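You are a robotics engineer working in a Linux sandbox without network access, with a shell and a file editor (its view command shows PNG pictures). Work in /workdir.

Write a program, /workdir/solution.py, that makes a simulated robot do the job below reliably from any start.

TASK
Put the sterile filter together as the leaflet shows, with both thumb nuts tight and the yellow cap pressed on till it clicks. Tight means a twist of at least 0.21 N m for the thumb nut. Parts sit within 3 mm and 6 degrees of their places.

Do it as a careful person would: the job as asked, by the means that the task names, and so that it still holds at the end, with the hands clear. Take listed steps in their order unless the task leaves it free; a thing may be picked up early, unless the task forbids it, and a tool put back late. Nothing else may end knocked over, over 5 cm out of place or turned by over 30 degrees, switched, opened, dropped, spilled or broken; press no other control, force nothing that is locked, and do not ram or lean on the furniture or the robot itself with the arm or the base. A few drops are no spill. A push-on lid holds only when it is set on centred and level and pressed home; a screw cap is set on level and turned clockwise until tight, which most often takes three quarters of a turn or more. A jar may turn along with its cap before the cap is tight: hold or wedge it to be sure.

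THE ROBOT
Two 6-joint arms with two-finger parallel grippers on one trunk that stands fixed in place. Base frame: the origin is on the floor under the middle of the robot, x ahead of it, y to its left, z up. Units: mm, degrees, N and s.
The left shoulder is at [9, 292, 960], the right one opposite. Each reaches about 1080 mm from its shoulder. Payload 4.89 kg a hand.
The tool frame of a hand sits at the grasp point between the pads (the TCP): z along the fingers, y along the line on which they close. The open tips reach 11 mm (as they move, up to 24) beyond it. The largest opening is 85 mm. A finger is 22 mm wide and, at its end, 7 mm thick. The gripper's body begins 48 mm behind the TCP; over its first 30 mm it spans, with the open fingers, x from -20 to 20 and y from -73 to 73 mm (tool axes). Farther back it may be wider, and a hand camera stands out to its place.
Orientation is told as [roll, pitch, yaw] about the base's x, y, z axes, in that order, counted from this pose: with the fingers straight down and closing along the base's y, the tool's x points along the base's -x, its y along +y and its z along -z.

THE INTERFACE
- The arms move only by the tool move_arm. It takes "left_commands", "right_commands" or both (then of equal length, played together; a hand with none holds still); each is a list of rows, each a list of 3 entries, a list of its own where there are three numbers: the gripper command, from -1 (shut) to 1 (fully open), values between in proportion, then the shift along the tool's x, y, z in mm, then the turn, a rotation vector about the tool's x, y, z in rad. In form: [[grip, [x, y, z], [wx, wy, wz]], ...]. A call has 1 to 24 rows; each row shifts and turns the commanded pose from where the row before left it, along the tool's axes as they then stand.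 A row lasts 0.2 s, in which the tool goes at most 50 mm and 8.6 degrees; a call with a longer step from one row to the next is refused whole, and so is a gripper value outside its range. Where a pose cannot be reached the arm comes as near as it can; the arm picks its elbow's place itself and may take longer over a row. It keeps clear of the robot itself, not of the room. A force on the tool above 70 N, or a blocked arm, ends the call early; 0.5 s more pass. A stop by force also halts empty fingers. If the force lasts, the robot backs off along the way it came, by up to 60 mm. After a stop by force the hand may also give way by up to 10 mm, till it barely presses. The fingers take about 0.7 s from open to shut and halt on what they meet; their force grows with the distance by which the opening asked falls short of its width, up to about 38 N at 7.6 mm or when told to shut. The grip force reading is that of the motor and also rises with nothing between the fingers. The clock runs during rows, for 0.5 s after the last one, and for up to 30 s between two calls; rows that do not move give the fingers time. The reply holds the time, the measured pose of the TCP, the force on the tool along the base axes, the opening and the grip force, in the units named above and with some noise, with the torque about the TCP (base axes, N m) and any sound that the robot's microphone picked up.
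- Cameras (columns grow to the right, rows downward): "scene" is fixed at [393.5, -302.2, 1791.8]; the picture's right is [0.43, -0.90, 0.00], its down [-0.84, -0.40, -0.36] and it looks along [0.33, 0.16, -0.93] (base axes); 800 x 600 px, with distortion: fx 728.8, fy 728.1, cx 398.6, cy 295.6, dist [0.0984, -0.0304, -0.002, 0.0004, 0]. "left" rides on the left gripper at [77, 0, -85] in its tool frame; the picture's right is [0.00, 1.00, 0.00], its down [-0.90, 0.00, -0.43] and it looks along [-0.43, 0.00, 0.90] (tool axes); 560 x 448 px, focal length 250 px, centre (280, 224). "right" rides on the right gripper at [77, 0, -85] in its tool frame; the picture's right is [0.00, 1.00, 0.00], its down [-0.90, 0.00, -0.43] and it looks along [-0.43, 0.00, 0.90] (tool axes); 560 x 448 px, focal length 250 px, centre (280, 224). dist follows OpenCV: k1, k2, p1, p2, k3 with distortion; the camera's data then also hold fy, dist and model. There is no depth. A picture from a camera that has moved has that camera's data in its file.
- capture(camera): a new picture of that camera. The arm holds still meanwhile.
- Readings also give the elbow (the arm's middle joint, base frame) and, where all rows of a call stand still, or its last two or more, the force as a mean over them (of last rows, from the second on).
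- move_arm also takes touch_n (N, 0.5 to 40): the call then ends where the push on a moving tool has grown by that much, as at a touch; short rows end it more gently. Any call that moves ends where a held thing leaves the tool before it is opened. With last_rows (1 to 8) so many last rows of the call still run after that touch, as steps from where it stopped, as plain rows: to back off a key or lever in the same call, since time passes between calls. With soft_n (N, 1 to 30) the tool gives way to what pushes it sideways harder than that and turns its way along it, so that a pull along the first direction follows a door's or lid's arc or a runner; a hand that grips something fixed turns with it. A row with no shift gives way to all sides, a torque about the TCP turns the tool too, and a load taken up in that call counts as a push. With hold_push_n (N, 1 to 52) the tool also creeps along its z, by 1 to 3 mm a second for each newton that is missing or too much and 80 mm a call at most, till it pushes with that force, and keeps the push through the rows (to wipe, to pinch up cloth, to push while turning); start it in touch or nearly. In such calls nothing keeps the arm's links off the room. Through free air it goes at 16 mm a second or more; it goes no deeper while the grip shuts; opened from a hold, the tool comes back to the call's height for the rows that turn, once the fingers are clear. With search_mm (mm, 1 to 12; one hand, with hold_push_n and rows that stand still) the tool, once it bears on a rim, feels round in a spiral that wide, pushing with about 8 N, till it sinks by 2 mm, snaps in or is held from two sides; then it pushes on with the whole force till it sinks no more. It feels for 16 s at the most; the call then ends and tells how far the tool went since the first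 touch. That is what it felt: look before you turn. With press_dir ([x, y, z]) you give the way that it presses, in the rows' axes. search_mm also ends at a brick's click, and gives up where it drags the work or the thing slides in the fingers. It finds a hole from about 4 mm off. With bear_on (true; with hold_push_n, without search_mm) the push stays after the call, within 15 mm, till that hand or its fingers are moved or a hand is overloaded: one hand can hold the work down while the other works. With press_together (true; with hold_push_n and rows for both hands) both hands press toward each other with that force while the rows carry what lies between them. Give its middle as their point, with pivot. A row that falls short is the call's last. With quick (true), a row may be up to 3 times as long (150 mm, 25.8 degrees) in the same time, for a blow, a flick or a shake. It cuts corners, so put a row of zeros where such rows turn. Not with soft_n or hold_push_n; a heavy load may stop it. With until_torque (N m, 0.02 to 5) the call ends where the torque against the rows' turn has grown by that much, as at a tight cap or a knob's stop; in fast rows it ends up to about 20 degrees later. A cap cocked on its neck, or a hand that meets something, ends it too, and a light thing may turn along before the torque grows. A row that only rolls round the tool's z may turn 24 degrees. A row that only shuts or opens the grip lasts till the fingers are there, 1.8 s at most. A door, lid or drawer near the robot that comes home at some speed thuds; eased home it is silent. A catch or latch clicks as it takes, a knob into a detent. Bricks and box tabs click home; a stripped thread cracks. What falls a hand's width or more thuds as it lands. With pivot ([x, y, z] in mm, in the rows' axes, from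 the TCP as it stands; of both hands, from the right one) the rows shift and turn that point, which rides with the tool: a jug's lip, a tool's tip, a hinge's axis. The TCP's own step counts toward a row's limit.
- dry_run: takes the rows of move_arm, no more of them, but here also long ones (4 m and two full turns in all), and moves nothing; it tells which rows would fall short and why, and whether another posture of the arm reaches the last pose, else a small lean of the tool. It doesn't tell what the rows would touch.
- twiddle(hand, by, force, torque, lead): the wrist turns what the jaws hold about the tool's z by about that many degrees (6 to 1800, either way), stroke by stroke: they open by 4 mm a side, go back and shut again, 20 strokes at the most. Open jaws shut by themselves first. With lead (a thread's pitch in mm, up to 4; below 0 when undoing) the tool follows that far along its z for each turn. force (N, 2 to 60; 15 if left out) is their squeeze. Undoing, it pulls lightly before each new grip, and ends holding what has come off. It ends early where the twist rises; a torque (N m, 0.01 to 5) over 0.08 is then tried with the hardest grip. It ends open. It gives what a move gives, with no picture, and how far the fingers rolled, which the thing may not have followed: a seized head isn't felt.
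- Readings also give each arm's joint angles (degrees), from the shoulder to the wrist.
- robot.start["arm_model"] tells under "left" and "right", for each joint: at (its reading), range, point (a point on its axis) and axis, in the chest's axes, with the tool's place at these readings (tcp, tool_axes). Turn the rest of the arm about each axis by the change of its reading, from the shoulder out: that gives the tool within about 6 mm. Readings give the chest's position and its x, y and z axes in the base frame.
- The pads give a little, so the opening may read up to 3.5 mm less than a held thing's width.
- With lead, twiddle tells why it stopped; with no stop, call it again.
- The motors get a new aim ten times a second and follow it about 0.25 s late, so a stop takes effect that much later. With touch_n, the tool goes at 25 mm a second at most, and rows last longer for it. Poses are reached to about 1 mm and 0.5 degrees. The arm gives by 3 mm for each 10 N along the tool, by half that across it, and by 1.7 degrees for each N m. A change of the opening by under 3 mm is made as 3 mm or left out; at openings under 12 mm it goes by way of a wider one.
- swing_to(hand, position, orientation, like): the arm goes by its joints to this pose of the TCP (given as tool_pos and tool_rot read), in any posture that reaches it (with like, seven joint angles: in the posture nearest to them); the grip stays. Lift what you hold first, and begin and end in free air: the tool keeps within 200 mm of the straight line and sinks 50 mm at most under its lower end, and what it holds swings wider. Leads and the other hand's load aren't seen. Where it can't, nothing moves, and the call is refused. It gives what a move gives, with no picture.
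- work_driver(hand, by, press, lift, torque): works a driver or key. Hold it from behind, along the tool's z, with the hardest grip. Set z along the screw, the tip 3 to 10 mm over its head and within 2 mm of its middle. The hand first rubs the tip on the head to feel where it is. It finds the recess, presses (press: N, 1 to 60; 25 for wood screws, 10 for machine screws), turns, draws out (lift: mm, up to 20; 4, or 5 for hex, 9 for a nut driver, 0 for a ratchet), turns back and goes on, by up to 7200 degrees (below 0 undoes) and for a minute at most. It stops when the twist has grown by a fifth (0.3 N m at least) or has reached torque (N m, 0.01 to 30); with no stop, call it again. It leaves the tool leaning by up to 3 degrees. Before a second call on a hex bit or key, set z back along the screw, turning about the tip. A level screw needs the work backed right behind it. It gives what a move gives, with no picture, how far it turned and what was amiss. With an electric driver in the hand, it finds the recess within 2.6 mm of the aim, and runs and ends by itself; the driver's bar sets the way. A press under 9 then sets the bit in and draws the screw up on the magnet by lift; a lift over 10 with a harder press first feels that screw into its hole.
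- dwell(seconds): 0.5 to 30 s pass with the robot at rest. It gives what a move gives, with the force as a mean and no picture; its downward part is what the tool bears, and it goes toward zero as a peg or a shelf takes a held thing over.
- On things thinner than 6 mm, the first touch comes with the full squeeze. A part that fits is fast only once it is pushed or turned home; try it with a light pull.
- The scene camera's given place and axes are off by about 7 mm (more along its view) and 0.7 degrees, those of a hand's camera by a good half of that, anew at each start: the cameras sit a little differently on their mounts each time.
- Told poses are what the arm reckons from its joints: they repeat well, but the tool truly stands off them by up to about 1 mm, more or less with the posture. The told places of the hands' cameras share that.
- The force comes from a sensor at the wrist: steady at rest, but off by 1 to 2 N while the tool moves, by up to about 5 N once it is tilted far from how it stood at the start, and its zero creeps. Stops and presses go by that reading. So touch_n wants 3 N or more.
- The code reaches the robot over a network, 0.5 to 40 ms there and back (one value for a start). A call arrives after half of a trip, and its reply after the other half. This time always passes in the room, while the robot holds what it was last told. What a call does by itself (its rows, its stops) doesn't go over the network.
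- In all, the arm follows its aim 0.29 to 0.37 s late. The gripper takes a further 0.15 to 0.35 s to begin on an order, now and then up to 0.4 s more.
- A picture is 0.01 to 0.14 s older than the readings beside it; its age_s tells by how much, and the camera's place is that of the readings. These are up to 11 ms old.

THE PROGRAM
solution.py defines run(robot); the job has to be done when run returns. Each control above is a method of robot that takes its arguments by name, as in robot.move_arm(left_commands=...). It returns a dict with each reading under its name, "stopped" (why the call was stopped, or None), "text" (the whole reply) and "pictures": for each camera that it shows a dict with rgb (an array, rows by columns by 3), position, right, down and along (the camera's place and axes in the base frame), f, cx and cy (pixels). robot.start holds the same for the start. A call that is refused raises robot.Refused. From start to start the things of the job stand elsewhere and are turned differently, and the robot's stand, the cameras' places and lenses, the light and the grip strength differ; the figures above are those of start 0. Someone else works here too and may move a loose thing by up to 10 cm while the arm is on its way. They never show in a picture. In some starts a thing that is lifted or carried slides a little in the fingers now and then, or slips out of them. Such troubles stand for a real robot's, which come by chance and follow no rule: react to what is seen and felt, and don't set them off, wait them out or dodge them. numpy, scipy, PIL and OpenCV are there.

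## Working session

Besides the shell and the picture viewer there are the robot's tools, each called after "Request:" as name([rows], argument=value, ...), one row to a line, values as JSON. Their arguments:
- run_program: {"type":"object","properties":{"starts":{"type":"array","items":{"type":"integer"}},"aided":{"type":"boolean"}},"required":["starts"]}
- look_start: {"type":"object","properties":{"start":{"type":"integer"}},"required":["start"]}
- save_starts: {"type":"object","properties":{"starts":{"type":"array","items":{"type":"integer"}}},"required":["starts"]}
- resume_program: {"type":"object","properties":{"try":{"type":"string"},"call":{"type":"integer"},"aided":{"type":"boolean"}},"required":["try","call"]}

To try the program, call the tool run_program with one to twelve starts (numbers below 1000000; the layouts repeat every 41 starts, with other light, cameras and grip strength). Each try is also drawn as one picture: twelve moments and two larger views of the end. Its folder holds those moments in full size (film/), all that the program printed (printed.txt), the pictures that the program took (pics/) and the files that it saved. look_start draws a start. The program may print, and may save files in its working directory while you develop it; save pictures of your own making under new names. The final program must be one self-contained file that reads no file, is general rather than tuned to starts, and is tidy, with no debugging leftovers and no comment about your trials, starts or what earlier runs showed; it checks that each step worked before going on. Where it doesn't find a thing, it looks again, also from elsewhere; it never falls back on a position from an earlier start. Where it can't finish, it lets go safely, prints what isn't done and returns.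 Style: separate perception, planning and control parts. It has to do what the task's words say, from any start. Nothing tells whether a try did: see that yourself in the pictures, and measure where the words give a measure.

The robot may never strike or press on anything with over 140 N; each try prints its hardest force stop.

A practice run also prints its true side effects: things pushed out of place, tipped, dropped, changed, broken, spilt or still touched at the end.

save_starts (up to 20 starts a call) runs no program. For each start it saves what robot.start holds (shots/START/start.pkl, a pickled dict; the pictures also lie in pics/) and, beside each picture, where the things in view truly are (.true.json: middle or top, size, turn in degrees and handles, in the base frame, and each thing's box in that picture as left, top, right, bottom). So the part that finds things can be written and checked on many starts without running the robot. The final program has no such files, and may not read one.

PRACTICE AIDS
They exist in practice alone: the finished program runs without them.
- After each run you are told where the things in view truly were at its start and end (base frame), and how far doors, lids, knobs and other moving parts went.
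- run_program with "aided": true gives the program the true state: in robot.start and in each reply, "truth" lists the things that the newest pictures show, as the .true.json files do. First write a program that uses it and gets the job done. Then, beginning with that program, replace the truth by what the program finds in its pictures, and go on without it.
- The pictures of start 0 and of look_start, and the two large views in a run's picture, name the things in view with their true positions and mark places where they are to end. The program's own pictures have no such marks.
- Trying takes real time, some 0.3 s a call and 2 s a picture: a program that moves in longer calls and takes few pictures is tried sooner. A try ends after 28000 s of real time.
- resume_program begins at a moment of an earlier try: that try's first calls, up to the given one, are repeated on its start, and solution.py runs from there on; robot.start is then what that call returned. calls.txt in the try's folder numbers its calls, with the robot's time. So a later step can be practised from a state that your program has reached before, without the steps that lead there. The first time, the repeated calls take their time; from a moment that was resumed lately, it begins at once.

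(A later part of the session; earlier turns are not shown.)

```bash
cd /workdir; cat src/e_plan.py
```

```text
# ======================================================================================
# Planning. An aim is a pose of the TCP: (x, y, z, yaw, pitch).
# ======================================================================================

SHOULDER = np.array([60.0, -420.0, 960.0])      # the right one; the left arm is its mirror image
UPPER_ARM, FOREARM, WRIST_OFFSET, WRIST_LINK, TOOL_LENGTH = 425.0, 392.0, 134.0, 100.0, 242.0
LONGEST_STRETCH, WRIST_RANGE = 804.0, 166.0
MIRROR = {"right": np.array([1, 1, 1]), "left": np.array([1, -1, 1])}
PARKED = {"right": np.array([500.0, -330, 1030, 0, 0]), "left": np.array([450.0, 330, 1070, 0, 0])}
TRAVEL_MARGIN, CARRY_MARGIN, WORK_MARGIN, EDGE_MARGIN = 14.0, 8.0, 2.5, 60.0
BALL_EXCESS = 6.0               # how far the balls that cover the hand may stand out from it
HAND_ROOM = 40.0                # so far from the base, a hand can get at a part
STAND_OFF, CARRY_HEIGHT, HOVER, RELEASE_PLAY = 58.0, 18.0, 10.0, 11.0
OVER_STUDS = STUD_HEIGHT + 52   # the height of the TCP at which the fingers are clear of the whole filter


def tool_axes(aims):
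    return Rotation.from_euler("ZY", np.asarray(aims)[..., 3:], degrees=True).as_matrix() * (-1, 1, -1)


def tool_frame(aim):
    return Frame(np.array(aim[:3], float), tool_axes(aim))


def shifted(aim, shift):
    return aim + np.r_[shift, 0, 0]


def backed_off(aims, distance=STAND_OFF):
    return aims - distance * tool_axes(aims)[..., 2] @ np.eye(3, 5)


def toward_shoulder(side, aim):
    way = (SHOULDER * MIRROR[side] - aim[:3]) * (1, 1, 0)
    return way / np.linalg.norm(way)


def effort(a, b):
    """About how far any point of the hand travels between two aims."""
    return np.linalg.norm((b - a) * (1, 1, 1, 1.5, 3), axis=-1)


def along(way):
    """Closely spaced aims on the straight lines between these."""
    return np.concatenate([np.linspace(a, b, int(effort(a, b) / 10) + 2) for a, b in zip(way, way[1:])])


def arm_balls(side, aims):
    """Balls (x, y, z, radius) that cover the arm at each aim, and whether the arm reaches it."""
    axes = tool_axes(aims) * MIRROR[side][:, None]
    fingers = axes[:, :, 2]
    wrist = aims[:, :3] * MIRROR[side] - TOOL_LENGTH * fingers - SHOULDER
    spread = np.maximum(np.hypot(wrist[:, 0], wrist[:, 1]), WRIST_OFFSET)
    heading = np.arctan2(wrist[:, 1], wrist[:, 0]) - np.arcsin(WRIST_OFFSET / spread)
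    ahead = np.c_[np.cos(heading), np.sin(heading), 0 * heading]
    across = np.cross(UP, ahead)
    link = np.cross(fingers, across)
    link /= np.linalg.norm(link, axis=1, keepdims=True)
    end = wrist - WRIST_LINK * link - WRIST_OFFSET * across
    stretch = np.linalg.norm(end, axis=1, keepdims=True)
    span = (stretch ** 2 + UPPER_ARM ** 2 - FOREARM ** 2) / (2 * stretch)
    rise = np.sqrt(np.maximum(UPPER_ARM ** 2 - span ** 2, 0))
    elbow = (span * end + rise * np.cross(end, across)) / stretch
    balls = [(elbow + 138 * across, 72), (elbow, 68), (end - 15 * across, 41), (end + 65 * across, 45),
             (wrist - 115 * link, 45), (wrist - 55 * link, 45)]
    balls += [(elbow + (end - elbow) * share + 7 * across, 50) for share in np.arange(1, 8) / 8]
    balls = np.stack([np.c_[(centre + SHOULDER) * MIRROR[side], np.full(len(aims), radius)]
                      for centre, radius in balls], axis=1)
    roll_ok = -(axes[:, :, 0] * link).sum(axis=1) > np.cos(np.radians(WRIST_RANGE))
    roll_ok &= abs(np.degrees(heading) - aims[:, 3] * MIRROR[side][1]) < WRIST_RANGE
    return balls, (stretch[:, 0] < LONGEST_STRETCH) & (stretch[:, 0] > 250) & roll_ok


def hand_balls(opening):
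    """Balls (x, y, z, radius) that cover the hand, in the tool frame."""
    tip, half = fingertip_reach(opening), opening / 2
    finger = [(x, half + 3.5, tip - 4, 4) for x in (-7.5, 0, 7.5)]
    finger += [(x, half + 7, tip - back, 7) for x in (-5, 5) for back in (13, 23, 33)]
    finger += [(x, half + 17, tip - 53, 15) for x in (-5, 5)]
    finger += [(0, half * 0.5 + 31, -62, 21), (0, 42, -82, 22), (0, 14, -72, 23)]
    body = [(81, 0, -100, 25), (52, 0, -108, 16), (-38, 0, -102, 23), (0, 0, -118, 39), (0, 0, -145, 40)]
    body += [(0, 0, z, 44) for z in (-175, -205, -235, -265)]
    return np.r_[finger, np.array(finger) * (1, -1, 1, 1), body]


def part_balls(kind, frame):
    """Points round a part's body, as balls without radius."""
    corners = polygon(kind)
    edges = zip(corners, np.roll(corners, -1, axis=0))
    rim = np.concatenate([np.linspace(a, b, int(np.linalg.norm(b - a) / 12) + 1, endpoint=False) for a, b in edges])
    points = frame.outer(prism(rim, 0, kind.height))
    return np.c_[points, np.zeros(len(points))]


class Space:
    """The free space between the things on the table, the two walls and the neighbouring bench."""

    def __init__(self, world, *without):
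        self.floor, self.low, self.high, self.vain_grips = world.height, world.low, world.high, world.vain_grips
        (front, right), (back, left) = world.low, world.high
        room = [box_corners((-900, 2000), (right - 900, right - 18), (0, 2500)),
                box_corners((back + 18, back + 900), (-1500, 1500), (0, 2500)),
                box_corners((-900, front - 45), (right - 900, right + 5), (0, 2500)),
                box_corners((front - 400, back), (left + 80, left + 900), (0, self.floor + 70)),
                box_corners((front - 400, back), (left + 200, left + 900), (0, self.floor + 150)),
                leaflet_corners(Frame.upright(front + 12, left + 95 + LEAFLET_WIDTH / 2, self.floor + 5))]
        things = world.solids(*without) + (world.round_the_cup() if world.base in without else [])
        self.faces = [bounding_planes(corners) for corners in room + things]

    def gap(self, balls):
        """The distance from each ball to the nearest solid."""
        points = np.c_[balls[..., :3].reshape(-1, 3), np.ones(balls[..., 0].size)].T
        nearest = np.min([(faces @ points).max(axis=0) for faces in self.faces], axis=0)
        return nearest.reshape(balls.shape[:-1]) - balls[..., 3]

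    def clearance(self, side, aims, body):
        """The room left round the arm and the body's balls at each aim; -inf where it is out of reach."""
        aims = np.atleast_2d(aims)
        arm, possible = arm_balls(side, aims)
        centres = body[:, :3] @ tool_axes(aims).transpose(0, 2, 1) + aims[:, None, :3]
        hand = np.dstack([centres, np.tile(body[:, 3], (len(aims), 1))])
        possible &= (hand[..., 2] - hand[..., 3]).min(axis=1) > self.floor - 0.5
        room = np.full(len(aims), -np.inf)
        if possible.any():
            room[possible] = self.gap(np.concatenate([arm, hand], axis=1)[possible]).min(axis=1)
        return room

    def within_reach(self, side, aim, body, margin):
        """The aim, drawn toward the robot as far as is needed to leave this margin; or None."""
        ways = (toward_shoulder(side, aim), np.array([0, 1, 0]) * MIRROR[side])
        shifts = sorted(itertools.product(range(0, 200, 10), range(0, 120, 20)), key=sum)
        aims = np.array([shifted(aim, np.dot(shift, ways)) for shift in shifts])
        good = np.flatnonzero(self.clearance(side, aims, body) > margin)
        return aims[good[0]] if len(good) else None

    def route(self, side, start, goal, body):
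        """The aims of a short way to the goal that keeps as clear of things as it can."""
        stops = []
        for end, other in ((start, goal), (goal, start)):
            middle = np.r_[(end[:2] + other[:2]) / 2, end[2:]]
            heights = {max(end[2], self.floor + height) for height in (0, 140, 215, 260, 330)}
            inward = shifted(end, (0, 80, 0) * MIRROR[side])
            for place, z, back, turn in itertools.product((end, middle, inward), heights, (0, 70, 170), (end, other)):
                stops.append(shifted(np.r_[place[:2], z, turn[3:]], back * toward_shoulder(side, place)))
        for margin in (TRAVEL_MARGIN, 6.0, 1.0):
            way = self._search(side, start, goal, body, stops, margin)
            if way:
                return way
        raise Trouble(f"the {side} hand finds no free way")

    def low_route(self, side, start, goal, body):
        """A way for a load that leads close over the table and round things rather than over them, or None."""
        sideways = np.cross(UP, (goal - start)[:3] + 1e-3)
        sideways /= np.linalg.norm(sideways)
        choices = itertools.product((0, 0.33, 0.67, 1), (-120, -60, 0, 60, 120), (0, 20, 50, 80), (start, goal))
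        stops = np.array([shifted(np.r_[(start + share * (goal - start))[:3], turn[3:]], aside * sideways + rise * UP)
                          for share, aside, rise, turn in choices])
        well_on_table = np.array([self.low + EDGE_MARGIN, self.high - EDGE_MARGIN, start[:2], goal[:2]])
        stops[:, :2] = np.clip(stops[:, :2], well_on_table.min(axis=0), well_on_table.max(axis=0))
        return self._search(side, start, goal, body, stops, CARRY_MARGIN, climb_cost=3)

    def _search(self, side, start, goal, body, stops, margin, climb_cost=0):
        """A lazy best-first search for a way by any of these stops. Near tight ends less room will do."""
        ends = np.clip(self.clearance(side, [start, goal], body) - 1, -30, margin)

        def is_free(a, b):
            aims = along([a, b])
            away = [np.linalg.norm(aims[:, :3] - end[:3], axis=1) for end in (start, goal)]
            needed = np.minimum(*(end + 0.12 * np.maximum(far - 25, 0) for end, far in zip(ends, away)))
            enough = self.clearance(side, aims, body) >= np.minimum(needed, margin)
            return (enough | (effort(aims, start) < 12)).all()

        stops = np.unique(np.round([*stops, backed_off(start), backed_off(goal)], 3), axis=0)
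        nodes = np.array([start, goal, *stops[self.clearance(side, stops, body) > ends.min()]])
        queue, reached = [(0.0, 0.0, (0,))], set()
        while queue:
            _, cost, path = heapq.heappop(queue)
            last = path[-1]
            if last in reached or (last and not is_free(nodes[path[-2]], nodes[last])):
                continue
            if last == 1:
                return [nodes[i] for i in path[1:]]
            reached.add(last)
            onward = cost + effort(nodes[last], nodes) + climb_cost * abs(nodes[:, 2] - nodes[last, 2]) + 60
            hopes = onward + 1.3 * effort(nodes, goal)
            for i in set(range(len(nodes))) - reached:
                heapq.heappush(queue, (hopes[i], onward[i], path + (i,)))
        return None


@dataclass(frozen=True)
class Hold:
    """Where the fingers take a part."""
    width: float
    height: float       # over the part's underside, of the point of the pads that lies PAD_DEPTH from their tips
    any_yaw: bool = True
    give: float = 0.0   # by how much narrower the part may become as it turns between the closing fingers


PAD_DEPTH, WIDEST_HOLD = 6.0, 67.0
PITCHES = np.arange(-51, 52, 3)
RAKE_PITCHES, RAKE_LENGTH = np.arange(-57, -20, 3), 70.0
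STEEPEST_SET_DOWN = -45.5   # beyond this pitch the camera meets the table
# The first hold is the one for fitting the part; a second one serves only to fetch it.
HOLDS = {BASE: [Hold(2 * CUP_RADIUS, 30)], DISC: [Hold(46, 10.5)], RING: [Hold(56, 8.5)], BARREL: [Hold(56, 27)],
         SEAL: [Hold(54, 11)], PLATE: [Hold(56, 7.5, any_yaw=False), Hold(9, 23.5)], NUT: [Hold(30, 10)],
         CAP: [Hold(20, 10)]}


@dataclass
class Grasp:
    side: str
    hold: Hold
    aim: np.ndarray
    before: np.ndarray      # the aim from which the hand goes straight in
    opening: float
    merit: float
    tip_by: float = 0.0     # the change of pitch before the part is set down


def grasp_aims(kind, hold, frame, turns):
    """For rows of (yaw, pitch), the aims at which the pads lie on a part's axis, clear of what it lies on."""
    turns = np.atleast_2d(turns)
    lean = np.radians(abs(turns[:, 1]))
    pad_points = np.tile(frame.outer(hold.height * UP), (len(turns), 1))
    lowest = lowest_point(kind, frame) + 1.5 + 12 * np.sin(lean) + PAD_DEPTH * np.cos(lean)
    pad_points[:, 2] = np.maximum(pad_points[:, 2], lowest)
    return backed_off(np.c_[pad_points, turns], fingertip_reach(hold.width) - PAD_DEPTH)


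def half_turns(yaw):
    return wrapped(yaw, 180) + np.array([-180, 0, 180])


def plan_grasp(space, kind, frame, side="right", hold=None, pitches=(0,), yaws=None, usual=(0, 0), margin=WORK_MARGIN):
    """The roomiest way for a hand to come down on a part at this frame, near the usual (yaw, pitch); or None."""
    hold, rise = hold or HOLDS[kind][0], STUD_HEIGHT if kind is BASE else STAND_OFF
    if yaws is None:
        yaws = np.arange(-200, 201, 5.0) if hold.any_yaw else half_turns(frame.yaw)
    every_aim = grasp_aims(kind, hold, frame, list(itertools.product(yaws, pitches)))
    every_aim = every_aim[arm_balls(side, shifted(every_aim, CARRY_HEIGHT * UP))[1]]
    for vain in space.vain_grips:
        if np.linalg.norm(vain[:3] - frame.origin) < 4:
            every_aim = every_aim[np.linalg.norm(every_aim[:, 3:] - vain[3:], axis=1) > 18]
    grasps = []
    for play in (18, 8) if len(every_aim) else ():
        body = hand_balls(hold.width + play)
        room_there = space.clearance(side, every_aim, body)
        aims, room_there = every_aim[room_there >= margin], room_there[room_there >= margin]
        if not len(aims):
            continue
        approaches = [shifted(aims, rise * UP)]
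        if any(pitches):
            ahead = np.cross(tool_axes(aims)[..., 1], UP)
            approaches += [backed_off(aims, rise), approaches[0] - rise / 2 * ahead[:, :1] * ahead @ np.eye(3, 5)]
        for befores in approaches:
            steps = np.linspace(aims, befores, int(rise / 19) + 1)[1:]
            room = np.min([space.clearance(side, step, body) for step in steps] + [room_there], axis=0)
            merit = np.minimum(room, 18) + 0.6 * play - abs(aims[:, 3:] - usual) @ (0.02, 0.25) - 100 * (room < margin)
            best = merit.argmax()
            if room[best] >= margin:
                grasps.append(Grasp(side, hold, aims[best], befores[best], hold.width + play, merit[best]))
    return max(grasps, key=lambda grasp: grasp.merit, default=None)


def adapted(grasp, kind, planned, frame):
    """The grasp for a part that has turned out to lie at this frame, near the planned one."""
    turned = 0 if grasp.hold.any_yaw else wrapped(frame.yaw - planned.yaw, 180)
    aim = grasp_aims(kind, grasp.hold, frame, grasp.aim[3:] + (turned, 0))[0]
    return replace(grasp, aim=aim, before=grasp.before + aim - grasp.aim)


@dataclass
class Seating:
    """How the right hand brings a part onto the filter."""
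    aim: np.ndarray     # with the part at rest
    away: np.ndarray    # to which the empty hand rises
    entry: list         # from low beside the base, up and across to just over the seat


def fall_risk(world, foot, hover):
    """A cost for the harm that a load could come to if it fell while it is raised at one aim and taken to another."""
    base, (*way, rise) = world.base.frame, (foot - hover)[:3] * (1, 1, -1)
< truncated lines 286-294 >
...Ways to seat a part that is held like this, the safest first."""
    space, kind, base = Space(world, part), part.kind, world.base.frame
    width = HOLDS[kind][0].width
    load = part_balls(kind, held)
    body = np.r_[hand_balls(width), load]
    rest = world.seat(part).outer([0, 0, SEAT_TRAVEL.get(kind, 0)])
    yaws = wrapped(base.yaw + held.yaw, 180) + np.arange(-180, 181, 10 if kind.is_round else 180)
    bearings, distances = circle(1, 0, 24) @ base.axes.T, np.arange(30, 170, 4)
    options = []
    for yaw in yaws[abs(yaws) < 200]:
        aim = np.r_[rest - tool_axes([0, 0, 0, yaw, 0]) @ held.origin, yaw, 0]
        away = over_studs(world, aim)
        room = space.clearance("right", along([aim, away]), hand_balls(width + RELEASE_PLAY)).min()
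        if room < 0.5:
            continue
        hover = shifted(aim, (LEAD_IN[kind] + HOVER + kind.height / 7) * UP)
        rims = base.inner(tool_frame(aim).outer(load[:, :3]) + distances[:, None, None] * bearings[:, None, None])
        nearest = distances[(depth_outside(BASE, rims).min(axis=2) > CARRY_MARGIN + 2).argmax(axis=1)]
        shifts = np.concatenate([bearings * (nearest[:, None] + extra) for extra in (0, 12, 25, 45)])
        feet = np.array([shifted(np.r_[aim[:2], start[2], aim[3:]], shift) for shift in shifts])
        feet = feet[world.to_open_edges(feet).min(axis=1) > 20]
        feet = feet[space.clearance("right", feet, body) > CARRY_MARGIN]
        for foot, extra in itertools.product(feet, (0, 25, 60, 110)):
            over = shifted(hover, extra * UP)
            cost = fall_risk(world, foot, over) + 12 * extra + effort(start, foot) + 40 * max(5 - room, 0)
            options.append((cost, Seating(aim, away, [foot, np.r_[foot[:2], over[2:]], over, hover])))
    return (seating for _, seating in sorted(options, key=lambda option: option[0])
            if space.clearance("right", along(seating.entry), body).min() > 3)


def over_studs(world, aim):
    return np.r_[aim[:2], world.height + OVER_STUDS, aim[3:]]


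def plan_carry(world, part, held, start):
    """The best seating for the right hand's load, and the way to where its entry begins."""
    space = Space(world, part)
    body = np.r_[hand_balls(HOLDS[part.kind][0].width), part_balls(part.kind, held)]
    seatings = list(itertools.islice(plan_seatings(world, part, held, start), 6))
    if not seatings:
        raise Trouble(f"there is no room to fit the {part.kind.name}")
    for seating in seatings:
        way = space.low_route("right", start, seating.entry[0], body)
        if way:
            return seating, way
    return seatings[0], space.route("right", start, seatings[0].entry[0], body)


def lean_of(frame, yaw):
    """By how much a part's axis leans toward this yaw, counted like a pitch."""
    ahead, _, up = frame.axes[:, 2] @ about_z(yaw)
    return np.degrees(np.arctan2(ahead, up))


def hold_across(kind, frame, yaw):
    """A hold on the middle of a part, however it lies, for a hand at this yaw."""
    width = np.ptp(frame.outer(edge_model(kind)[0]) @ about_z(yaw)[:, 1])
    return Hold(width, kind.height / 2, give=max(width - kind.height, 0))


def handlings(kind, frame, righting):
    """Ways to handle a part, as (hold, yaws, tip_by): those that bring it nearer to upright, or else just move it."""
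    axis = frame.axes[:, 2]
    holds = HOLDS[kind] if axis[2] > -0.3 else HOLDS[kind][:1]
    if abs(axis[2]) > 0.98:
        return list(itertools.product(holds, [None], (-90, 90) if righting and axis[2] < 0 else (0,)))
    ways = []
    for hold in holds:
        ahead = axis if hold.any_yaw else np.cross(frame.axes[:, 1], UP)
        for yaw in half_turns(np.degrees(np.arctan2(ahead[1], ahead[0]))):
            square_on = hold.any_yaw or abs(frame.axes[2, 1]) < 0.25
            lean = lean_of(frame, yaw)
            wanted = 90 * (np.sign(lean) * (abs(lean) > 97) if righting else np.round(lean / 90))
            ways.append((hold if square_on else hold_across(kind, frame, yaw), [yaw], np.clip(wanted - lean, -96, 96)))
    if not righting:
        ways += [(hold_across(kind, frame, yaw), half_turns(yaw), 0) for yaw in ways[0][1] + np.arange(15, 180, 15)]
    return [way for way in ways if way[0].width < WIDEST_HOLD]


def plan_handling(space, kind, frame, righting=True, margin=WORK_MARGIN):
    """The best grasp by either hand, leaning as need be, or None."""
    grasps = []
    for side, (hold, yaws, tip_by) in itertools.product(MIRROR, handlings(kind, frame, righting)):
        pitches = [pitch for pitch in PITCHES if STEEPEST_SET_DOWN < pitch + tip_by <= PITCHES[-1] or not tip_by]
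        grasp = plan_grasp(space, kind, frame, side, hold, pitches, yaws, (0, -tip_by / 2), margin)
        if grasp:
            grasp.tip_by = tip_by
            grasp.merit += 3 * (side == "right") + 6 * (hold is HOLDS[kind][0])
            grasps.append(grasp)
    return max(grasps, key=lambda grasp: grasp.merit, default=None)


def plan_fetch(space, kind, frame):
    """A grasp for a part that the right hand cannot take upright, or None."""
    choices = ((True, WORK_MARGIN), (False, WORK_MARGIN), (False, -1), (False, -BALL_EXCESS))
    return next(filter(None, (plan_handling(space, kind, frame, *choice) for choice in choices)), None)


def plan_rake(space, kind, frame):
    """How shut fingertips are laid on a part far back on the table, and the shift by which they draw it nearer."""
    rim = part_balls(kind, frame)
    top = np.r_[rim[:, :2].mean(axis=0), rim[:, 2].max()]
    spots = top + np.r_[[(0, 0, 0)], circle(kind.width / 2 - 6, 0, 8)[2:7]]
    grasp = next(filter(None, (plan_grasp(space, kind, Frame(point), side, Hold(0, 0), RAKE_PITCHES, margin=-1)
                               for point, side in itertools.product(spots, MIRROR))), None)
    if grasp is None or rim[:, 2].min() > space.floor + 3 or top[0] < space.low[0] + 3 * RAKE_LENGTH:
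        raise Hopeless(f"the {kind.name} lies where no hand can get at it")
    body = np.r_[hand_balls(0), part_balls(kind, tool_frame(grasp.aim).inverse() @ frame)]
    shifts = [about_z(bearing) @ (-RAKE_LENGTH, 0, 0) for bearing in (0, -20, 20, -40, 40)]
    room = [space.clearance(grasp.side, along([grasp.aim, shifted(grasp.aim, shift)])[2:], body).min()
            for shift in shifts]
    return grasp, shifts[np.minimum(room, CARRY_MARGIN).argmax()]


def plan_lift(space, side, aim, body):
    """The aim to which a load is raised: just off the table, or clear of what it lay among."""
    aims = np.array([shifted(aim, rise * UP) for rise in np.arange(CARRY_HEIGHT, 130, 6)])
    return aims[(space.clearance(side, aims, body) > -1).argmax()]


def free_places(world, space, kind, attitudes, start, keep_off):
    """Frames in which a part may rest on the table, with the index of their attitude; near and roomy ones first."""
    base = world.base.frame
    places = plan_grid(world.low + 45, world.high - 45, 20).reshape(-1, 2)
    detour = np.linalg.norm(places - start[:2], axis=1) + 0.7 * np.linalg.norm(places - base.origin[:2], axis=1)
    detour += sum(60 * (np.linalg.norm(places - vain[:2], axis=1) < 80) for vain in world.vain_places)
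    choices = sorted((far + 2400 / room, room, *place) for far, place in zip(detour, places) for room in (35, 20, 8))
    for (_, room, *place), (index, axes) in itertools.product(choices, enumerate(attitudes)):
        frame = Frame(np.r_[place, 0] - axes[:, 2] * kind.height / 2, axes)
        frame.origin[2] += world.height - lowest_point(kind, frame)
        rim = part_balls(kind, frame)
        on_table = (rim[:, :2] > world.low + 12).all() and (rim[:, :2] < world.high - 12).all()
        if on_table and space.gap(rim).min() > room and depth_outside(BASE, base.inner(rim[:, :3])).min() > keep_off:
            yield index, frame


def plan_set_down(world, part, taken, held, keep_off):
    """The grasp with which a held part is put down where it can next be taken upright, or tipped further."""
    space, kind, pitch = Space(world, part), part.kind, taken.aim[4] + taken.tip_by
    yaws = sorted(taken.aim[3] + np.arange(-360, 361, 45), key=lambda yaw: abs(yaw) + abs(yaw - taken.aim[3]))[:8]
    attitudes = [tool_axes([0, 0, 0, yaw, pitch]) @ held.axes for yaw in yaws]
    upright = attitudes[0][2, 2] > 0.9
    any_yaw = upright and kind.is_round
    for index, frame in free_places(world, space, kind, [np.eye(3)] if any_yaw else attitudes, taken.aim, keep_off):
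        nearby = [Frame(frame.origin + shift, frame.axes) for shift in ((20, 15, 0), (0, -15, 0), (0, 0, 0))]
        if upright and not all(plan_grasp(space, kind, near) for near in nearby):
            continue
        grasp = plan_grasp(space, kind, frame, taken.side, taken.hold, [pitch], None if any_yaw else [yaws[index]],
                           usual=(taken.aim[3], pitch))
        if grasp and (upright or all(plan_handling(space, kind, near) for near in nearby)):
            return grasp
    raise Trouble(f"there is no free place for the {kind.name}")


def plan_fastening(world, part, fingertip_height, opening):
    """An upright aim on the axis of a fitted part, with the fingertips this high over its underside."""
    place = part.frame.outer((fingertip_height + fingertip_reach(opening)) * UP)
    aims = np.array([np.r_[place, yaw, 0] for yaw in (0, 15, -15, 30, -30, 45, -45)])
    above = [over_studs(world, aim) for aim in aims]
    room = Space(world, part, world.base, world.plate).clearance("right", above, hand_balls(opening))
    return aims[np.minimum(room, TRAVEL_MARGIN).argmax()]


def stands_well(base, spare, clear_of=()):
    """Whether the right hand can stand upright over both studs and has room at these points, with some to spare."""
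    aims = [np.r_[base.outer([x, 0, OVER_STUDS]) + (spare, 0, 0), 0, 0] for x in (-STUD_OFFSET, STUD_OFFSET)]
    has_room = all(depth_outside(BASE, base.inner(point)) > HAND_ROOM + spare for point in clear_of)
    return has_room and arm_balls("right", np.array(aims))[1].all()


def is_hemmed_in(world, part):
    """Whether a part lies close behind the base and is hard to get at there."""
    base, place = world.base.frame, part.frame.origin
    behind = (base.origin - place) @ toward_shoulder("right", place) > 30
    close = 0 < depth_outside(BASE, base.inner(place)) < HAND_ROOM
    return behind and close and (len(world.vain_grips) > 1 or not plan_fetch(Space(world, part), part.kind, part.frame))


def plan_base_shift(world, clear_of):
    """The least shift after which the base stands well, and the parts that lie in its way."""
    base = world.base.frame
    fixed = [bounding_planes(solid) for solid in world.solids(*world.placed())]
    options = []
    for bearing in range(-60, 61, 10):
        shifts = np.outer(range(6, 300, 3), about_z(bearing) @ toward_shoulder("right", base.origin))
        shift = next((shift for shift in shifts if stands_well(Frame(shift) @ base, 12, clear_of)), None)
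        if shift is None:
            continue
        rims = part_balls(BASE, base)[:, :3] + np.linspace(shifts[0] * 2 / 3, shift, 8)[:, None]
        if all(height_over(planes, rims).min() > 3 for planes in fixed) and (rims[..., :2] > world.low).all():
            gaps = {part: depth_outside(part.kind, part.frame.inner(rims)).min(axis=1) for part in world.loose()}
            blockers = [part for part, gap in gaps.items() if gap.min() < min(22, gap[0])]
            options.append((np.linalg.norm(shift) + 12 * len(blockers), shift, blockers))
    if not options:
        raise Hopeless("there is no room to shift the base")
    return min(options, key=lambda option: option[0])[1:]


def plan_overlooks(world, target, body, now):
    """Two aims that show a point of the filter from different sides, and as much as can be of the base."""
    choices = np.array(list(itertools.product(range(-180, 181, 15), (0, -12, -24), (0, 25, 50, 77))))
    aims = np.c_[np.tile(np.r_[target[:2], world.height + STUD_HEIGHT + 55], (len(choices), 1)), choices[:, :2]]
    to_eye = tool_axes(aims) @ CAMERA_PLACE
    aims[:, :2] += (tool_axes(aims)[:, :, 0] * choices[:, 2:] - to_eye)[:, :2]
    eyes = aims[:, :3] + to_eye
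    covered = np.maximum(65 - abs(world.base.frame.inner(eyes)[:, 1]), 0) if world.plate.fitted else choices[:, 2] / 4
    alone = np.where(Space(world).clearance("right", aims, body) > TRAVEL_MARGIN, 4 * covered, np.inf)
    apart = np.linalg.norm((eyes[:, None] - eyes)[..., :2], axis=2)
    costs = (alone + effort(now, aims))[:, None] + alone + effort(aims[:, None], aims) + 6 * np.maximum(75 - apart, 0)
    if np.isinf(costs.min()):
        raise Trouble("there is no room to look at the filter")
    return aims[list(np.unravel_index(costs.argmin(), costs.shape))]


def lookouts(world, side):
    """Aims from which a hand's camera overlooks the table, the most telling ones first."""
    (front, right), left, z = world.low, world.high[1], world.height + 305
    if side == "left":
        return np.array([(front + 130, left - 110, z, 0, -8), (front + 230, left - 90, z, 0, -20)])
    return np.array([(front + 140, right + 245, z, 0, -8), (front + 140, right + 430, z, 0, -8),
                     (front + 250, right + 230, z, -25, -20), (front + 170, right + 530, z - 60, 70, -10),
                     (front + 200, right + 300, z - 60, -90, 0), (front + 60, right + 400, z - 60, 0, 0)])


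def calibration_aims(base):
    """Aims that show the base from many sides and in many parts of the picture."""
    around = [(-10, 0, 275, -135, 0), (0, -70, 205, -90, 0), (-20, 60, 205, -70, -20), (-50, 100, 205, 0, -12),
              (55, 0, 205, 0, 0), (-50, -100, 205, 0, -12), (-20, -60, 205, 70, -20), (0, 70, 205, 90, 0),
              (-10, 0, 275, 135, 0)]
    return [shifted(np.array(aim, float), base.origin) for aim in around]


def close_up_aims(space, base, body, now):
    """Up to two aims low over the base's cup that show it from opposite sides, the nearer one first."""
    yaws = wrapped(base.yaw, 180) + np.add.outer([-180, 0, 180], [-30, -15, 0, 15, 30]).ravel()
    aims = np.array([np.r_[base.origin + 110 * UP, yaw, 0] for yaw in yaws])
    aims = aims[space.clearance("right", aims, body) > TRAVEL_MARGIN]
    return min(itertools.permutations(aims, 2), default=(),
               key=lambda pair: abs(abs(pair[0][3] - pair[1][3]) - 180) + 0.1 * abs(pair[0][3] - now[3]))


def aims_around(space, side, target, body):
    """Aims from which the camera sees a point from all sides, each as low as there is room."""
    aims = []
    for yaw in (-140, -70, 0, 70, 140):
        options = np.array([np.r_[target - back * about_z(yaw + swing)[:, 0] + height * UP, yaw + swing, pitch]
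                            for height in (90, 130, 170, 220) for back in (0.4 * height, 0, -50)
                            for swing in (0, -20, 20) for pitch in (0, -15)])
        aims += list(options[space.clearance(side, options, body) > TRAVEL_MARGIN + 2][:1])
    return aims
```

```bash
cd /workdir; cat src/a_head.py src/d_world.py src/f_control.py
```

```text
"""Puts the sterile filter together.

Perception turns hand-camera pictures into poses, planning finds grasps and
collision-free ways, control moves the arms, and the job strings the steps together.
Units are mm, degrees, N and N m; heights of the filter count from the table top.
"""
import heapq
import itertools
from contextlib import suppress
from dataclasses import dataclass, field, replace
from functools import partial

import cv2
import numpy as np
from scipy import ndimage
from scipy.optimize import least_squares
from scipy.spatial import ConvexHull
from scipy.spatial.transform import Rotation


# ======================================================================================
# Dimensions
# ======================================================================================

@dataclass(frozen=True)
class Kind:
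    """The shape and look of a part, and where it is seated."""
    name: str
    width: float        # across the fingers; the diameter of a round part
    length: float
    height: float       # of the main body
    colour: str
    seat: float         # height of its underside in the finished filter

    @property
    def is_round(self):
        return self.length == self.width


BASE = Kind("base", 100, 160, 14, "metal", 0)
DISC = Kind("support disc", 46, 46, 14, "beige", 40)
RING = Kind("membrane ring", 56, 56, 14, "blue", 48)
BARREL = Kind("barrel", 56, 56, 55, "metal", 57)
SEAL = Kind("seal", 54, 54, 14, "red", 109)
PLATE = Kind("head plate", 56, 148, 10, "metal", 123)
NUT = Kind("thumb nut", 30, 30, 16, "black", 133)
CAP = Kind("cap", 20, 20, 18, "yellow", 139)
ORDER = (DISC, RING, BARREL, SEAL, PLATE, NUT, NUT, CAP)
REVERSIBLE = (DISC, RING)
# How far a part goes over or into its mate before it rests, and how far it is then screwed or pressed on.
LEAD_IN = {DISC: 3, RING: 6, BARREL: 5, SEAL: 3, PLATE: 24, NUT: 7, CAP: 10}
SEAT_TRAVEL = {NUT: 7, CAP: 2}

CUP_RADIUS, CUP_HEIGHT = 31.0, 43.0
DRAIN_RADIUS, DRAIN_HEIGHT = 3.5, 40.0
STUD_OFFSET, STUD_HEIGHT, COLLAR_RADIUS = 60.0, 147.0, 8.0
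PLATE_CHAMFER, NIPPLE_HEIGHT = 12.0, 28.0
THREAD_PITCH, THREAD_START = 1.25, 140.0
LEAFLET_WIDTH, LEAFLET_DEPTH, LEAFLET_HEIGHT, LEAFLET_LEAN = 420.0, 193.0, 265.0, 135.0
BENCH_HEIGHT = 740.0    # the standard height; the true one is measured with the camera

CAMERA_PLACE = np.array([77.0, 0.0, -83.6])
CAMERA_AXES = np.array([[0, -0.90259, -0.4305], [1, 0, 0], [0, -0.4305, 0.90259]])
UP = np.array([0.0, 0.0, 1.0])


class Trouble(Exception):
    """A step did not work, but may if it is tried again."""


class Hopeless(Exception):
    """The job cannot be finished."""


def about_z(degrees):
    c, s = np.cos(np.radians(degrees)), np.sin(np.radians(degrees))
    return np.array([[c, -s, 0], [s, c, 0], [0, 0, 1]])


def wrapped(degrees, period=360):
    return (degrees + period / 2) % period - period / 2


def fingertip_reach(opening):
    """How far the fingertips stand out beyond the TCP at this opening."""
    return np.sqrt(57.15 ** 2 - (opening / 2 - 5) ** 2) - 32.85


def box_corners(xs, ys, zs):
    return np.array(list(itertools.product(xs, ys, zs)), float)


def circle(radius, height, count=48):
    angles = np.arange(count) * 2 * np.pi / count
    return np.c_[radius * np.cos(angles), radius * np.sin(angles), np.full(count, height)]


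def bounding_planes(corners):
    """The planes that touch a convex solid on its faces and along its sharp edges."""
    hull = ConvexHull(corners)
    faces = hull.equations[:, :3]
    edges = (faces[:, None] + faces[hull.neighbors]).reshape(-1, 3)
    lengths = np.linalg.norm(edges, axis=1, keepdims=True)
    normals = np.unique(np.r_[faces, (edges / lengths)[lengths[:, 0] < 1.9]].round(4) + 0.0, axis=0)
    return np.c_[normals, -(corners @ normals.T).max(axis=0)]


def height_over(planes, points):
    """How far points lie outside a convex solid, given by its bounding planes."""
    return (points @ planes[:, :3].T + planes[:, 3]).max(axis=-1)


@dataclass
class Frame:
    """A rigid pose. A part's frame sits under its middle, with x along its length."""
    origin: np.ndarray
    axes: np.ndarray = field(default_factory=lambda: np.eye(3))

    @staticmethod
    def upright(x, y, z, yaw=0.0):
        return Frame(np.array([x, y, z], float), about_z(yaw))

    @property
    def yaw(self):
        return np.degrees(np.arctan2(self.axes[1, 0], self.axes[0, 0]))

    def outer(self, points):
        return np.asarray(points, float) @ self.axes.T + self.origin

    def inner(self, points):
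        return (np.asarray(points, float) - self.origin) @ self.axes

    def inverse(self):
        return Frame(-self.origin @ self.axes, self.axes.T)

    def __matmul__(self, other):
        return Frame(self.outer(other.origin), self.axes @ other.axes)

    def nudged(self, step):
        """Shifted by step[:3] and turned by step[3:], both in its own axes."""
        turn = Rotation.from_rotvec(np.radians(step[3:])).as_matrix()
        return self @ Frame(np.asarray(step[:3], float), turn)


LEAST_SCORE = {BASE: 0.6, PLATE: 0.72, RING: 0.45}


@dataclass(eq=False)
class Part:
    kind: Kind
    frame: Frame = None     # None while it is in a hand or its place is unknown
    offset: float = 0.0     # of its seat along the base
    fitted: bool = False
    tumbled: bool = False   # it may lie any way up, or on other things

    def features(self):
        """The convex solids that stand out above the main body, in the part's frame."""
        if self.kind is PLATE:
            return [post(11, 10, NIPPLE_HEIGHT)]
        if self.kind is BASE:
            nozzle = box_corners((-5, 5), (-54, 54), (22, 34))
            studs = [post(COLLAR_RADIUS, 14, STUD_HEIGHT, x) for x in (-STUD_OFFSET, STUD_OFFSET)]
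            return studs + [nozzle, post(CUP_RADIUS, 14, CUP_HEIGHT)]
        return []

    def shape(self):
        return [prism(polygon(self.kind), 0, self.kind.height)] + self.features()


class World:
    """What is known of the table and the things on it."""

    def __init__(self):
        self.height = BENCH_HEIGHT
        self.low = self.high = self.leaflet = None
        self.vain_grips = []    # rows of (a part's x, y, z, the hand's yaw and pitch), since a grip last worked
        self.vain_places = []   # where the part in work was put down and did not come to stand upright
        self.base = Part(BASE)
        self.parts = [Part(kind) for kind in ORDER]
        self.plate = self.parts[ORDER.index(PLATE)]
        for nut, side in zip((part for part in self.parts if part.kind is NUT), (-1, 1)):
            nut.offset = side * STUD_OFFSET

    def placed(self):
        return [part for part in [self.base] + self.parts if part.frame is not None]

    def loose(self):
        return [part for part in self.parts if part.frame is not None and not part.fitted]

    def solids(self, *without):
        """The things on the table as convex solids."""
        solids = [part.frame.outer(solid) for part in self.placed() if part not in without for solid in part.shape()]
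        return solids + ([] if self.leaflet is None else [leaflet_corners(self.leaflet)])

    def round_the_cup(self):
        return [self.base.frame.outer(solid) for solid in self.base.features()[:-1]]

    def to_open_edges(self, points):
        """How far points lie from the two edges of the table that no wall guards."""
        return np.stack([points[..., 0] - self.low[0], self.high[1] - points[..., 1]], axis=-1)

    def seat(self, part):
        return self.base.frame @ Frame.upright(part.offset, 0, part.kind.seat)

    def map_table(self, views):
        self.low, self.high, self.leaflet = find_table(views, self.height)

    def measure(self, part, views, frame, reach=6.0):
        """The fit of a part that stands on the table near this frame."""
        hidden = self.solids(part) + [frame.outer(solid) for solid in part.features()]
        return fit_outline(views, part.kind, frame, hidden, reach=reach)

    def sight(self, part, views, near=None, within=140.0):
        """The frame of a part that stands on the table in any of these views, or None."""
        low, high = self.low - 2, self.high + 2
        if near is not None:
            low, high = np.maximum(low, near.origin[:2] - within), np.minimum(high, near.origin[:2] + within)
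        leaflet = self.solids(*self.placed())
        others = [other for other in self.placed() if other is not part and not other.fitted]
        best = (0.0, None)
        for view in views if (low < high).all() else []:
            for score, frame in spot(view, part.kind, low, high, self.height, leaflet)[:4]:
                taken = any(depth_outside(other.kind, other.frame.inner(frame.origin)) < 5 for other in others)
                if taken or score < LEAST_SCORE.get(part.kind, 0.6):
                    continue
                fit = self.measure(part, [view], frame)
                merit = score + fit.support * fit.visible + 0.3 * min(view.scale(frame.origin), 1.0)
                if near is not None:
                    merit -= np.linalg.norm(frame.origin[:2] - near.origin[:2]) / 300
                if fit.support > 0.55 and fit.visible > 0.4 and merit > best[0]:
                    best = (merit, fit.frame)
        return best[1]

    def seek(self, part, views):
        """Points at which a tumbled part may lie, on the table or on the filter, likeliest first."""
        grid = plan_grid(self.low, self.high, 4).reshape(-1, 2)
        on_table = np.c_[grid, np.full(len(grid), self.height)]
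        on_base = on_table[depth_outside(BASE, self.base.frame.inner(on_table)) < 10]
        middle = part.kind.height / 2 * UP
        places = np.concatenate([(on_table if z < 25 else on_base) + middle + z * UP for z in range(1, 160, 6)])
        unlike = [other for other in self.placed() if other is part or other.kind.colour != part.kind.colour]
        backdrop = [box_corners(*np.c_[self.low + 8, self.high - 8], [self.height]),
                    self.base.frame.outer(prism(polygon(BASE), 0, STUD_HEIGHT))]
        blobs = colour_blobs(views, part.kind, places, backdrop, self.solids(*unlike))
        standing = self.sight(part, views)
        return ([standing.outer(middle)] if standing else []) + blobs + [self.seat(part).outer(middle)]

    def has_room_for(self, part, frame):
        """Whether a part could be at this frame: over the table, and not inside another thing but at its seat."""
        middle = part.kind.height / 2 * UP
        free = all(height_over(bounding_planes(solid), frame.outer(middle)) > -2 for solid in self.solids(part))
        at_seat = np.linalg.norm(frame.outer(middle) - self.seat(part).outer(middle)) < 25
        return lowest_point(part.kind, frame) > self.height - 6 and (free or at_seat)

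    def note_pose(self, part, frame):
        """Takes in where a part was seen: on its seat, upright on the table, or neither."""
        kind, seat = part.kind, self.seat(part)
        top = seat.inner(frame.outer(kind.height * UP)) - kind.height * UP
        cocked = np.hypot(*frame.axes[2, :2] * (kind.length, kind.width)) / 2
        level = frame.axes[2, 2] > np.cos(np.radians(14)) and cocked < 5
        turned = 0 if kind.is_round else wrapped(frame.yaw - seat.yaw, 180)
        travel = SEAT_TRAVEL.get(kind, 0)
        over_table = lowest_point(kind, frame) - self.height
        part.fitted = level and np.hypot(*top[:2]) < 2.8 and -4.5 < top[2] < travel + 4.5 and abs(turned) < 4
        part.tumbled = not part.fitted and not (level and over_table < 3)
        dbg("noted", kind.name, top, "%.1f %.1f" % (cocked, over_table), part.fitted, part.tumbled)
        if part.fitted:
            part.frame = seat @ Frame(np.clip(top[2], 0, travel) * UP)
        elif part.tumbled:
            part.frame = Frame(frame.origin - over_table * (over_table < 3) * UP, frame.axes)
        else:
            part.frame = Frame.upright(*frame.outer(kind.height * UP)[:2], self.height, frame.yaw)

    def calibrate_on_base(self, views):
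        """Calibrates the views' camera and measures the table's height. False if the views disagree."""
        base, sightings = self.base, []
        drain = base.frame.outer([0, 0, DRAIN_HEIGHT])
        for view in views:
            frame = base.frame if view.camera.calibrated else self.sight(base, [view], base.frame)
            pixel = frame and find_drain(view, frame, [frame.outer(stud) for stud in base.features()[:2]])
            if pixel is not None:
                sightings.append((view, drain, pixel))
        if len(sightings) < 6:
            return False
        shift, misses = calibrate(views[0].camera, sightings, points_known=False)
        dbg("calib", len(views), misses, drain + shift, views[0].camera.error)
        if (misses < 0.6).sum() < max(6, len(misses) - 2):
            return False
        self.height += shift[2]
        base.frame = self.measure(base, views, Frame(base.frame.origin + shift, base.frame.axes)).frame
        return True

    def calibrate_on_parts(self, views):
        """Calibrates the views' camera on things that the other camera has measured."""
        sightings = []
        for view, part in itertools.product(views, self.placed()):
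            seen, top = self.sight(part, [view], part.frame, within=28), part.kind.height * UP
            if seen is not None:
                sightings.append((view, part.frame.origin + top, view.project(seen.origin + top)))
        calibrate(views[0].camera, sightings, points_known=True)

    def track(self, view, *without):
        """Follows the loose parts that this view shows well; those that are gone stay unknown till they are seen."""
        for part in (part for part in self.parts if not part.fitted and part not in without):
            if part.frame is None:
                part.frame = None if part.tumbled else self.sight(part, [view])
            elif view.scale(part.frame.origin) > 0.7:
                fit = self.measure(part, [view], part.frame)
                if fit.visible > 0.85 and fit.support < 0.55:
                    part.frame = self.sight(part, [view], part.frame) or (part.frame if fit.support > 0.25 else None)

    def measure_filter(self, views, hidden=()):
        base = self.base
        hidden = [*hidden, *self.solids(base), *map(base.frame.outer, base.features())]
        return fit_outline(views, BASE, base.frame, hidden, stiffness=0.5)

    def filter_has_moved(self, view, load_corners):
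        fit = self.measure_filter([view], [load_corners])
        dbg("moved?", "%.1f %.2f %.2f" % (displacement(BASE, self.base.frame, fit.frame), fit.support, fit.visible))
        return fit.visible > 0.2 and (fit.support < 0.6 or displacement(BASE, self.base.frame, fit.frame) > 3)

    def follow_filter(self, views):
        """Corrects the filter's place. False if it is not about where it was."""
        fit = self.measure_filter(views)
        dbg("filter", fit.frame.origin[:2], "%.2f %.2f %.2f" % (fit.frame.yaw, fit.support, fit.visible), fit.doubt)
        may_be_covered = self.plate.frame is None and displacement(BASE, self.base.frame, fit.frame) < 3
        there = fit.support > (0.3 if may_be_covered else 0.7) and fit.doubt.max() < 0.7
        if there:
            self.move_filter(fit.frame)
        return there

    def move_filter(self, frame):
        before = self.base.frame
        self.base.frame = Frame.upright(*frame.origin, before.yaw + wrapped(frame.yaw - before.yaw, 180))
        for part in self.parts:
            if part.fitted:
                part.frame = self.base.frame @ before.inverse() @ part.frame


# ======================================================================================
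# Control
# ======================================================================================

MOST_ROWS = 24


class Dropped(Trouble):
    """A held part has left the fingers."""


class Bumped(Trouble):
    """The arm has met something that it did not expect."""


class Hand:
    """One arm with its gripper and camera."""

    def __init__(self, robot, side):
        self.robot, self.side = robot, side
        self.reply = robot.start
        self.camera = Camera()
        self.sounds = ""
        self.asked_opening = self.opening
        self.commanded = self.frame

    def reading(self, name):
        return np.array(self.reply[f"{self.side}_{name}"], float)

    @property
    def opening(self):
        return float(np.clip(self.reading("width"), 0, 85))

    @property
    def frame(self):
        axes = Rotation.from_euler("xyz", self.reading("tool_rot"), degrees=True).as_matrix() * (-1, 1, -1)
        return Frame(self.reading("tool_pos"), axes)

    def aim_of(self, frame):
        """A frame near the present one as an aim, with the yaw counted as the wrist is wound."""
        yaw, pitch, _ = Rotation.from_matrix(frame.axes * (-1, 1, -1)).as_euler("ZYX", degrees=True)
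        joints = self.reading("joint angles")
        wound = (joints[0] - joints[-1]) * MIRROR[self.side][1]
        return np.r_[frame.origin, wound + wrapped(yaw - wound), pitch]

    @property
    def aim(self):
        return self.aim_of(self.frame)

    def _ask(self, control, **arguments):
        try:
            return control(**arguments)
        except self.robot.Refused as refusal:
            raise Trouble(f"the robot refused a call: {refusal}") from refusal

    def look(self):
        picture = self._ask(self.robot.capture, camera=self.side)["pictures"][self.side]
        return View(self.camera, picture, self.reading("tool_pos"), self.opening)

    def _send(self, frames, **options):
        """Plays one row for each frame. True if the call ended at a touch or twist that was asked for."""
        rows, grip = [], self.asked_opening / 42.5 - 1
        for before, after in zip([self.commanded] + frames, frames):
            step = before.inverse() @ after
            turn = Rotation.from_matrix(step.axes).as_rotvec()
            rows.append([grip, step.origin.round(4).tolist(), turn.round(7).tolist()])
        self.reply = self._ask(self.robot.move_arm, **{f"{self.side}_commands": rows}, **options)
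        stopped = self.reply["stopped"]
        self.commanded = self.frame if stopped else frames[-1]
        self.sounds += self.reply.get("heard") or ""
        if stopped and "left the tool" in stopped:
            raise Dropped(stopped)
        if stopped and "asked" not in stopped and "search_mm" not in options:
            raise Bumped(stopped)
        return bool(stopped)

    def move(self, aim, stride=36.0, **options):
        """Goes straight to an aim, easing in and out. True if a touch that was asked for ended it early."""
        for _ in range(2):
            start = self.aim_of(self.commanded)
            length = max(effort(start, aim) / stride, np.linalg.norm((aim - start)[3:]) / 8)
            if options:
                shares = np.linspace(0, 1, int(length) + 2)[1:]
            else:
                rows = np.arange(int(length) + 3)
                speeds = np.minimum(np.minimum(rows, rows[::-1]) + 1, 3)
                shares = np.r_[np.cumsum(speeds) / speeds.sum(), 1]
            frames = [tool_frame(start + (aim - start) * share) for share in shares]
            for first in range(0, len(frames), MOST_ROWS):
                if self._send(frames[first:first + MOST_ROWS], **options):
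                    return True
            if self._catch_up() < 8:
                return False
        raise Bumped(f"the {self.side} arm fell short of its aim")

    def _catch_up(self):
        """Draws the commanded pose, which can only be reckoned, toward the measured one. Returns their distance."""
        miss = self.commanded.inverse() @ self.frame
        turn = Rotation.from_matrix(miss.axes).as_rotvec(degrees=True)
        only_friction = np.linalg.norm(miss.origin) < 2 and np.linalg.norm(turn) < 0.8
        self.commanded = self.commanded.nudged(0.6 * np.r_[miss.origin, turn]) if only_friction else self.frame
        return np.linalg.norm(miss.origin)

    def settle(self, aim, point=(0, 0, 20), tolerance=0.3):
        """Works off what friction in the joints leaves of the way, as measured at a point of the tool."""
        for _ in range(5):
            miss = self.frame.outer(point) - tool_frame(aim).outer(point)
            if np.linalg.norm(miss * (1, 1, 0.3)) < tolerance and abs(self.aim[3] - aim[3]) < tolerance:
                break
            self.move(aim)

    def grip(self, opening):
        self.asked_opening = float(np.clip(opening, 0, 85))
        self._send([self.commanded])

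    def feel_round(self, push):
        """Lets a held part that rests on a rim find its way in."""
        self._send([self.commanded] * 4, hold_push_n=push, search_mm=4)
        self.commanded = self.frame

    def twiddle(self, degrees, torque):
        """Screws on what is between the fingers. True once it takes this torque."""
        self.reply = self._ask(self.robot.twiddle, hand=self.side, by=degrees, lead=THREAD_PITCH, torque=torque)
        self.commanded, self.asked_opening = self.frame, self.opening
        return "torque asked" in (self.reply["stopped"] or "")
```

```bash
cd /workdir; cat ed.py; cat recorder.py; cat summ.py dl.sh; cat tmp/drag2.py; ls runs | tail -30
```

```text
import glob
def F(f): return glob.glob('/workdir/src/'+f+'*.py')[0]
def sub(f,a,b,n=1):
    f=F(f); s=open(f).read(); assert a in s,(f,a); assert n==0 or s.count(a)==1,(s.count(a),a); open(f,'w').write(s.replace(a,b))
def cut(f,a,b,new=''):
    f=F(f); s=open(f).read(); i=s.index(a); j=s.index(b,i) if b else len(s); open(f,'w').write(s[:i]+new+s[j:]); return s[i:j]


# ---- development only: records every call ----
import pickle as _pk, time as _tm
class _Rec:
    def __init__(s, robot):
        s._r = robot; s.start = robot.start; s.Refused = robot.Refused; s._f = open('log.pkl', 'wb'); s._n = 0
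        s._put('start', {}, robot.start)
    def _put(s, name, kw, r):
        r = dict(r)
        r['pictures'] = {k: dict(v, rgb=cv2.imencode('.png', v['rgb'], [cv2.IMWRITE_PNG_COMPRESSION, 1])[1]) for k, v in r.get('pictures', {}).items()}
        _pk.dump((s._n, name, kw, r, _tm.time()), s._f); s._f.flush(); s._n += 1
    def __getattr__(s, name):
        f = getattr(s._r, name)
        def call(**kw):
            r = f(**kw); s._put(name, kw, r); return r
        return call
_run = run
def run(robot):
    rec = _Rec(robot)
    import builtins, traceback
    np.set_printoptions(precision=2, suppress=True, linewidth=250)
    f = open('dbg.txt', 'w')
    def dbg(*a):
        builtins.print('#%d' % (rec._n - 1), *a, file=f, flush=True)
    def both(*a):
        dbg(*a); builtins.print('#%d' % (rec._n - 1), *a)
    globals()['dbg'] = dbg; globals()['print'] = both
    look = Hand.look; st = open('state.pkl', 'wb'); init = Job.__init__; jobs = []
    def init2(s, r): init(s, r); jobs.append(s)
    def look2(h):
        v = look(h); w = jobs[0].world; ld = jobs[0].load; fr = lambda f: f and (f.origin.copy(), f.axes.copy())
        _pk.dump(dict(n=rec._n - 1, side=h.side, err=h.camera.error, cal=h.camera.calibrated, hue=h.camera.table_hue, tcp=v.tool.origin, w=v.opening, height=w.height, low=w.low, high=w.high, leaflet=fr(w.leaflet),
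                      parts=[(fr(p.frame), p.fitted) for p in [w.base] + w.parts], load=ld and (([w.base] + w.parts).index(ld.part), fr(ld.frame))), st); st.flush()
        return v
    Hand.look = look2; Job.__init__ = init2
    try: _run(rec)
    except Exception: dbg(traceback.format_exc()); raise
import sys,glob,re,numpy as np
nums=lambda s:[float(x) for x in re.findall(r'-?\d+\.?\d*(?:e[-+]\d+)?',s)]
for d in sorted(glob.glob('/workdir/runs/%s*'%sys.argv[1])):
    L=[l.split(' ',1)[1].strip() for l in open(d+'/dbg.txt') if l.startswith('#') and ' ' in l]
    g=lambda k:[l for l in L if l.startswith(k)]
    N=np.array([nums(l)[:4] for l in g('noted') if 'True False' in l] or [[0]*4])
    print(d.split('/')[-1],'seat',[nums(l)[2] for l in g('seat')],'felt',[nums(l)[2] for l in g('felt')],'| tw',[('T' if 'asked' in l else '')+'%d'%nums(l)[0] for l in g('twiddle')],'| press',[(nums(l)[2],nums(l)[7],l.split(']')[-1]) for l in g('press')])
    print('    noted xy %.1f z %.1f..%.1f cock %.1f'%(np.hypot(N[:,0],N[:,1]).max(),N[:,2].min(),N[N[:,2]<4.6,2].max(),N[:,3].max()),'edge min %.2f'%min([nums(l)[-2] for l in g('pose') if 'True' in l] or [0]),'moved %.1f s%.2f'%(max([nums(l)[0] for l in g('moved')] or [0]),min([nums(l)[1] for l in g('moved')] or [0])),'filter s%.2f d%.2f'%(min([nums(l)[3] for l in g('filter')] or [0]),max([max(nums(l)[5:]) for l in g('filter')] or [0])),'held s%.2f'%min([nums(l)[-1] for l in g('held')] or [0]),'takes',len(g('take')),'grips',len(g('gripped')))
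#!/bin/sh
awk -v a=$2 -v b=$3 '{n=substr($1,2)+0} n>=a && n<=b' /workdir/runs/$1/dbg.txt | cut -c1-${4:-170}
exec(open('/workdir/dev.py').read())
R=[r for r in pickle.load(open('tmp/mvstat.pkl','rb')) if r[2]>2]+[(8,7,3,np.array([1002,-412,740.]),0,0),(10,0,5,np.array([1085,7,740.]),0,0)]
for n,i,t,o,yaw,_ in R:
    w=world_n(n); w.high=w.high+(0,10)
    for p in w.parts[:i]: p.frame,p.fitted=w.seat(p),True
    p=w.parts[i]; sp=Space(w,p); p.frame=Frame.upright(*o[:2],w.height)
    try:
        g,s=plan_rake(sp,p.kind,p.frame); way=Space(w).route(g.side,PARKED[g.side],g.before,hand_balls(0)); g2=plan_handling(sp,p.kind,Frame(s)@p.frame)
        print(n,p.kind.name,t,g.side,g.aim.round(),g.before.round()[:3],s.round(),len(way),'next',g2 and g2.aim[3:],len(aims_around(Space(w),g.side,o+s+[0,0,8],hand_balls(85))))
    except Exception as e: print(n,p.kind.name,t,repr(e))
035_start227
036_start173
037_start173
038_start173
039_start173
040_start30
040_start31
040_start32
040_start33
040_start34
040_start35
040_start36
040_start37
040_start38
040_start39
040_start40
041_start39
042_start40
043_start206
043_start211
043_start212
043_start213
043_start215
043_start221
043_start223
043_start224
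043_start225
043_start230
043_start231
043_start244
```

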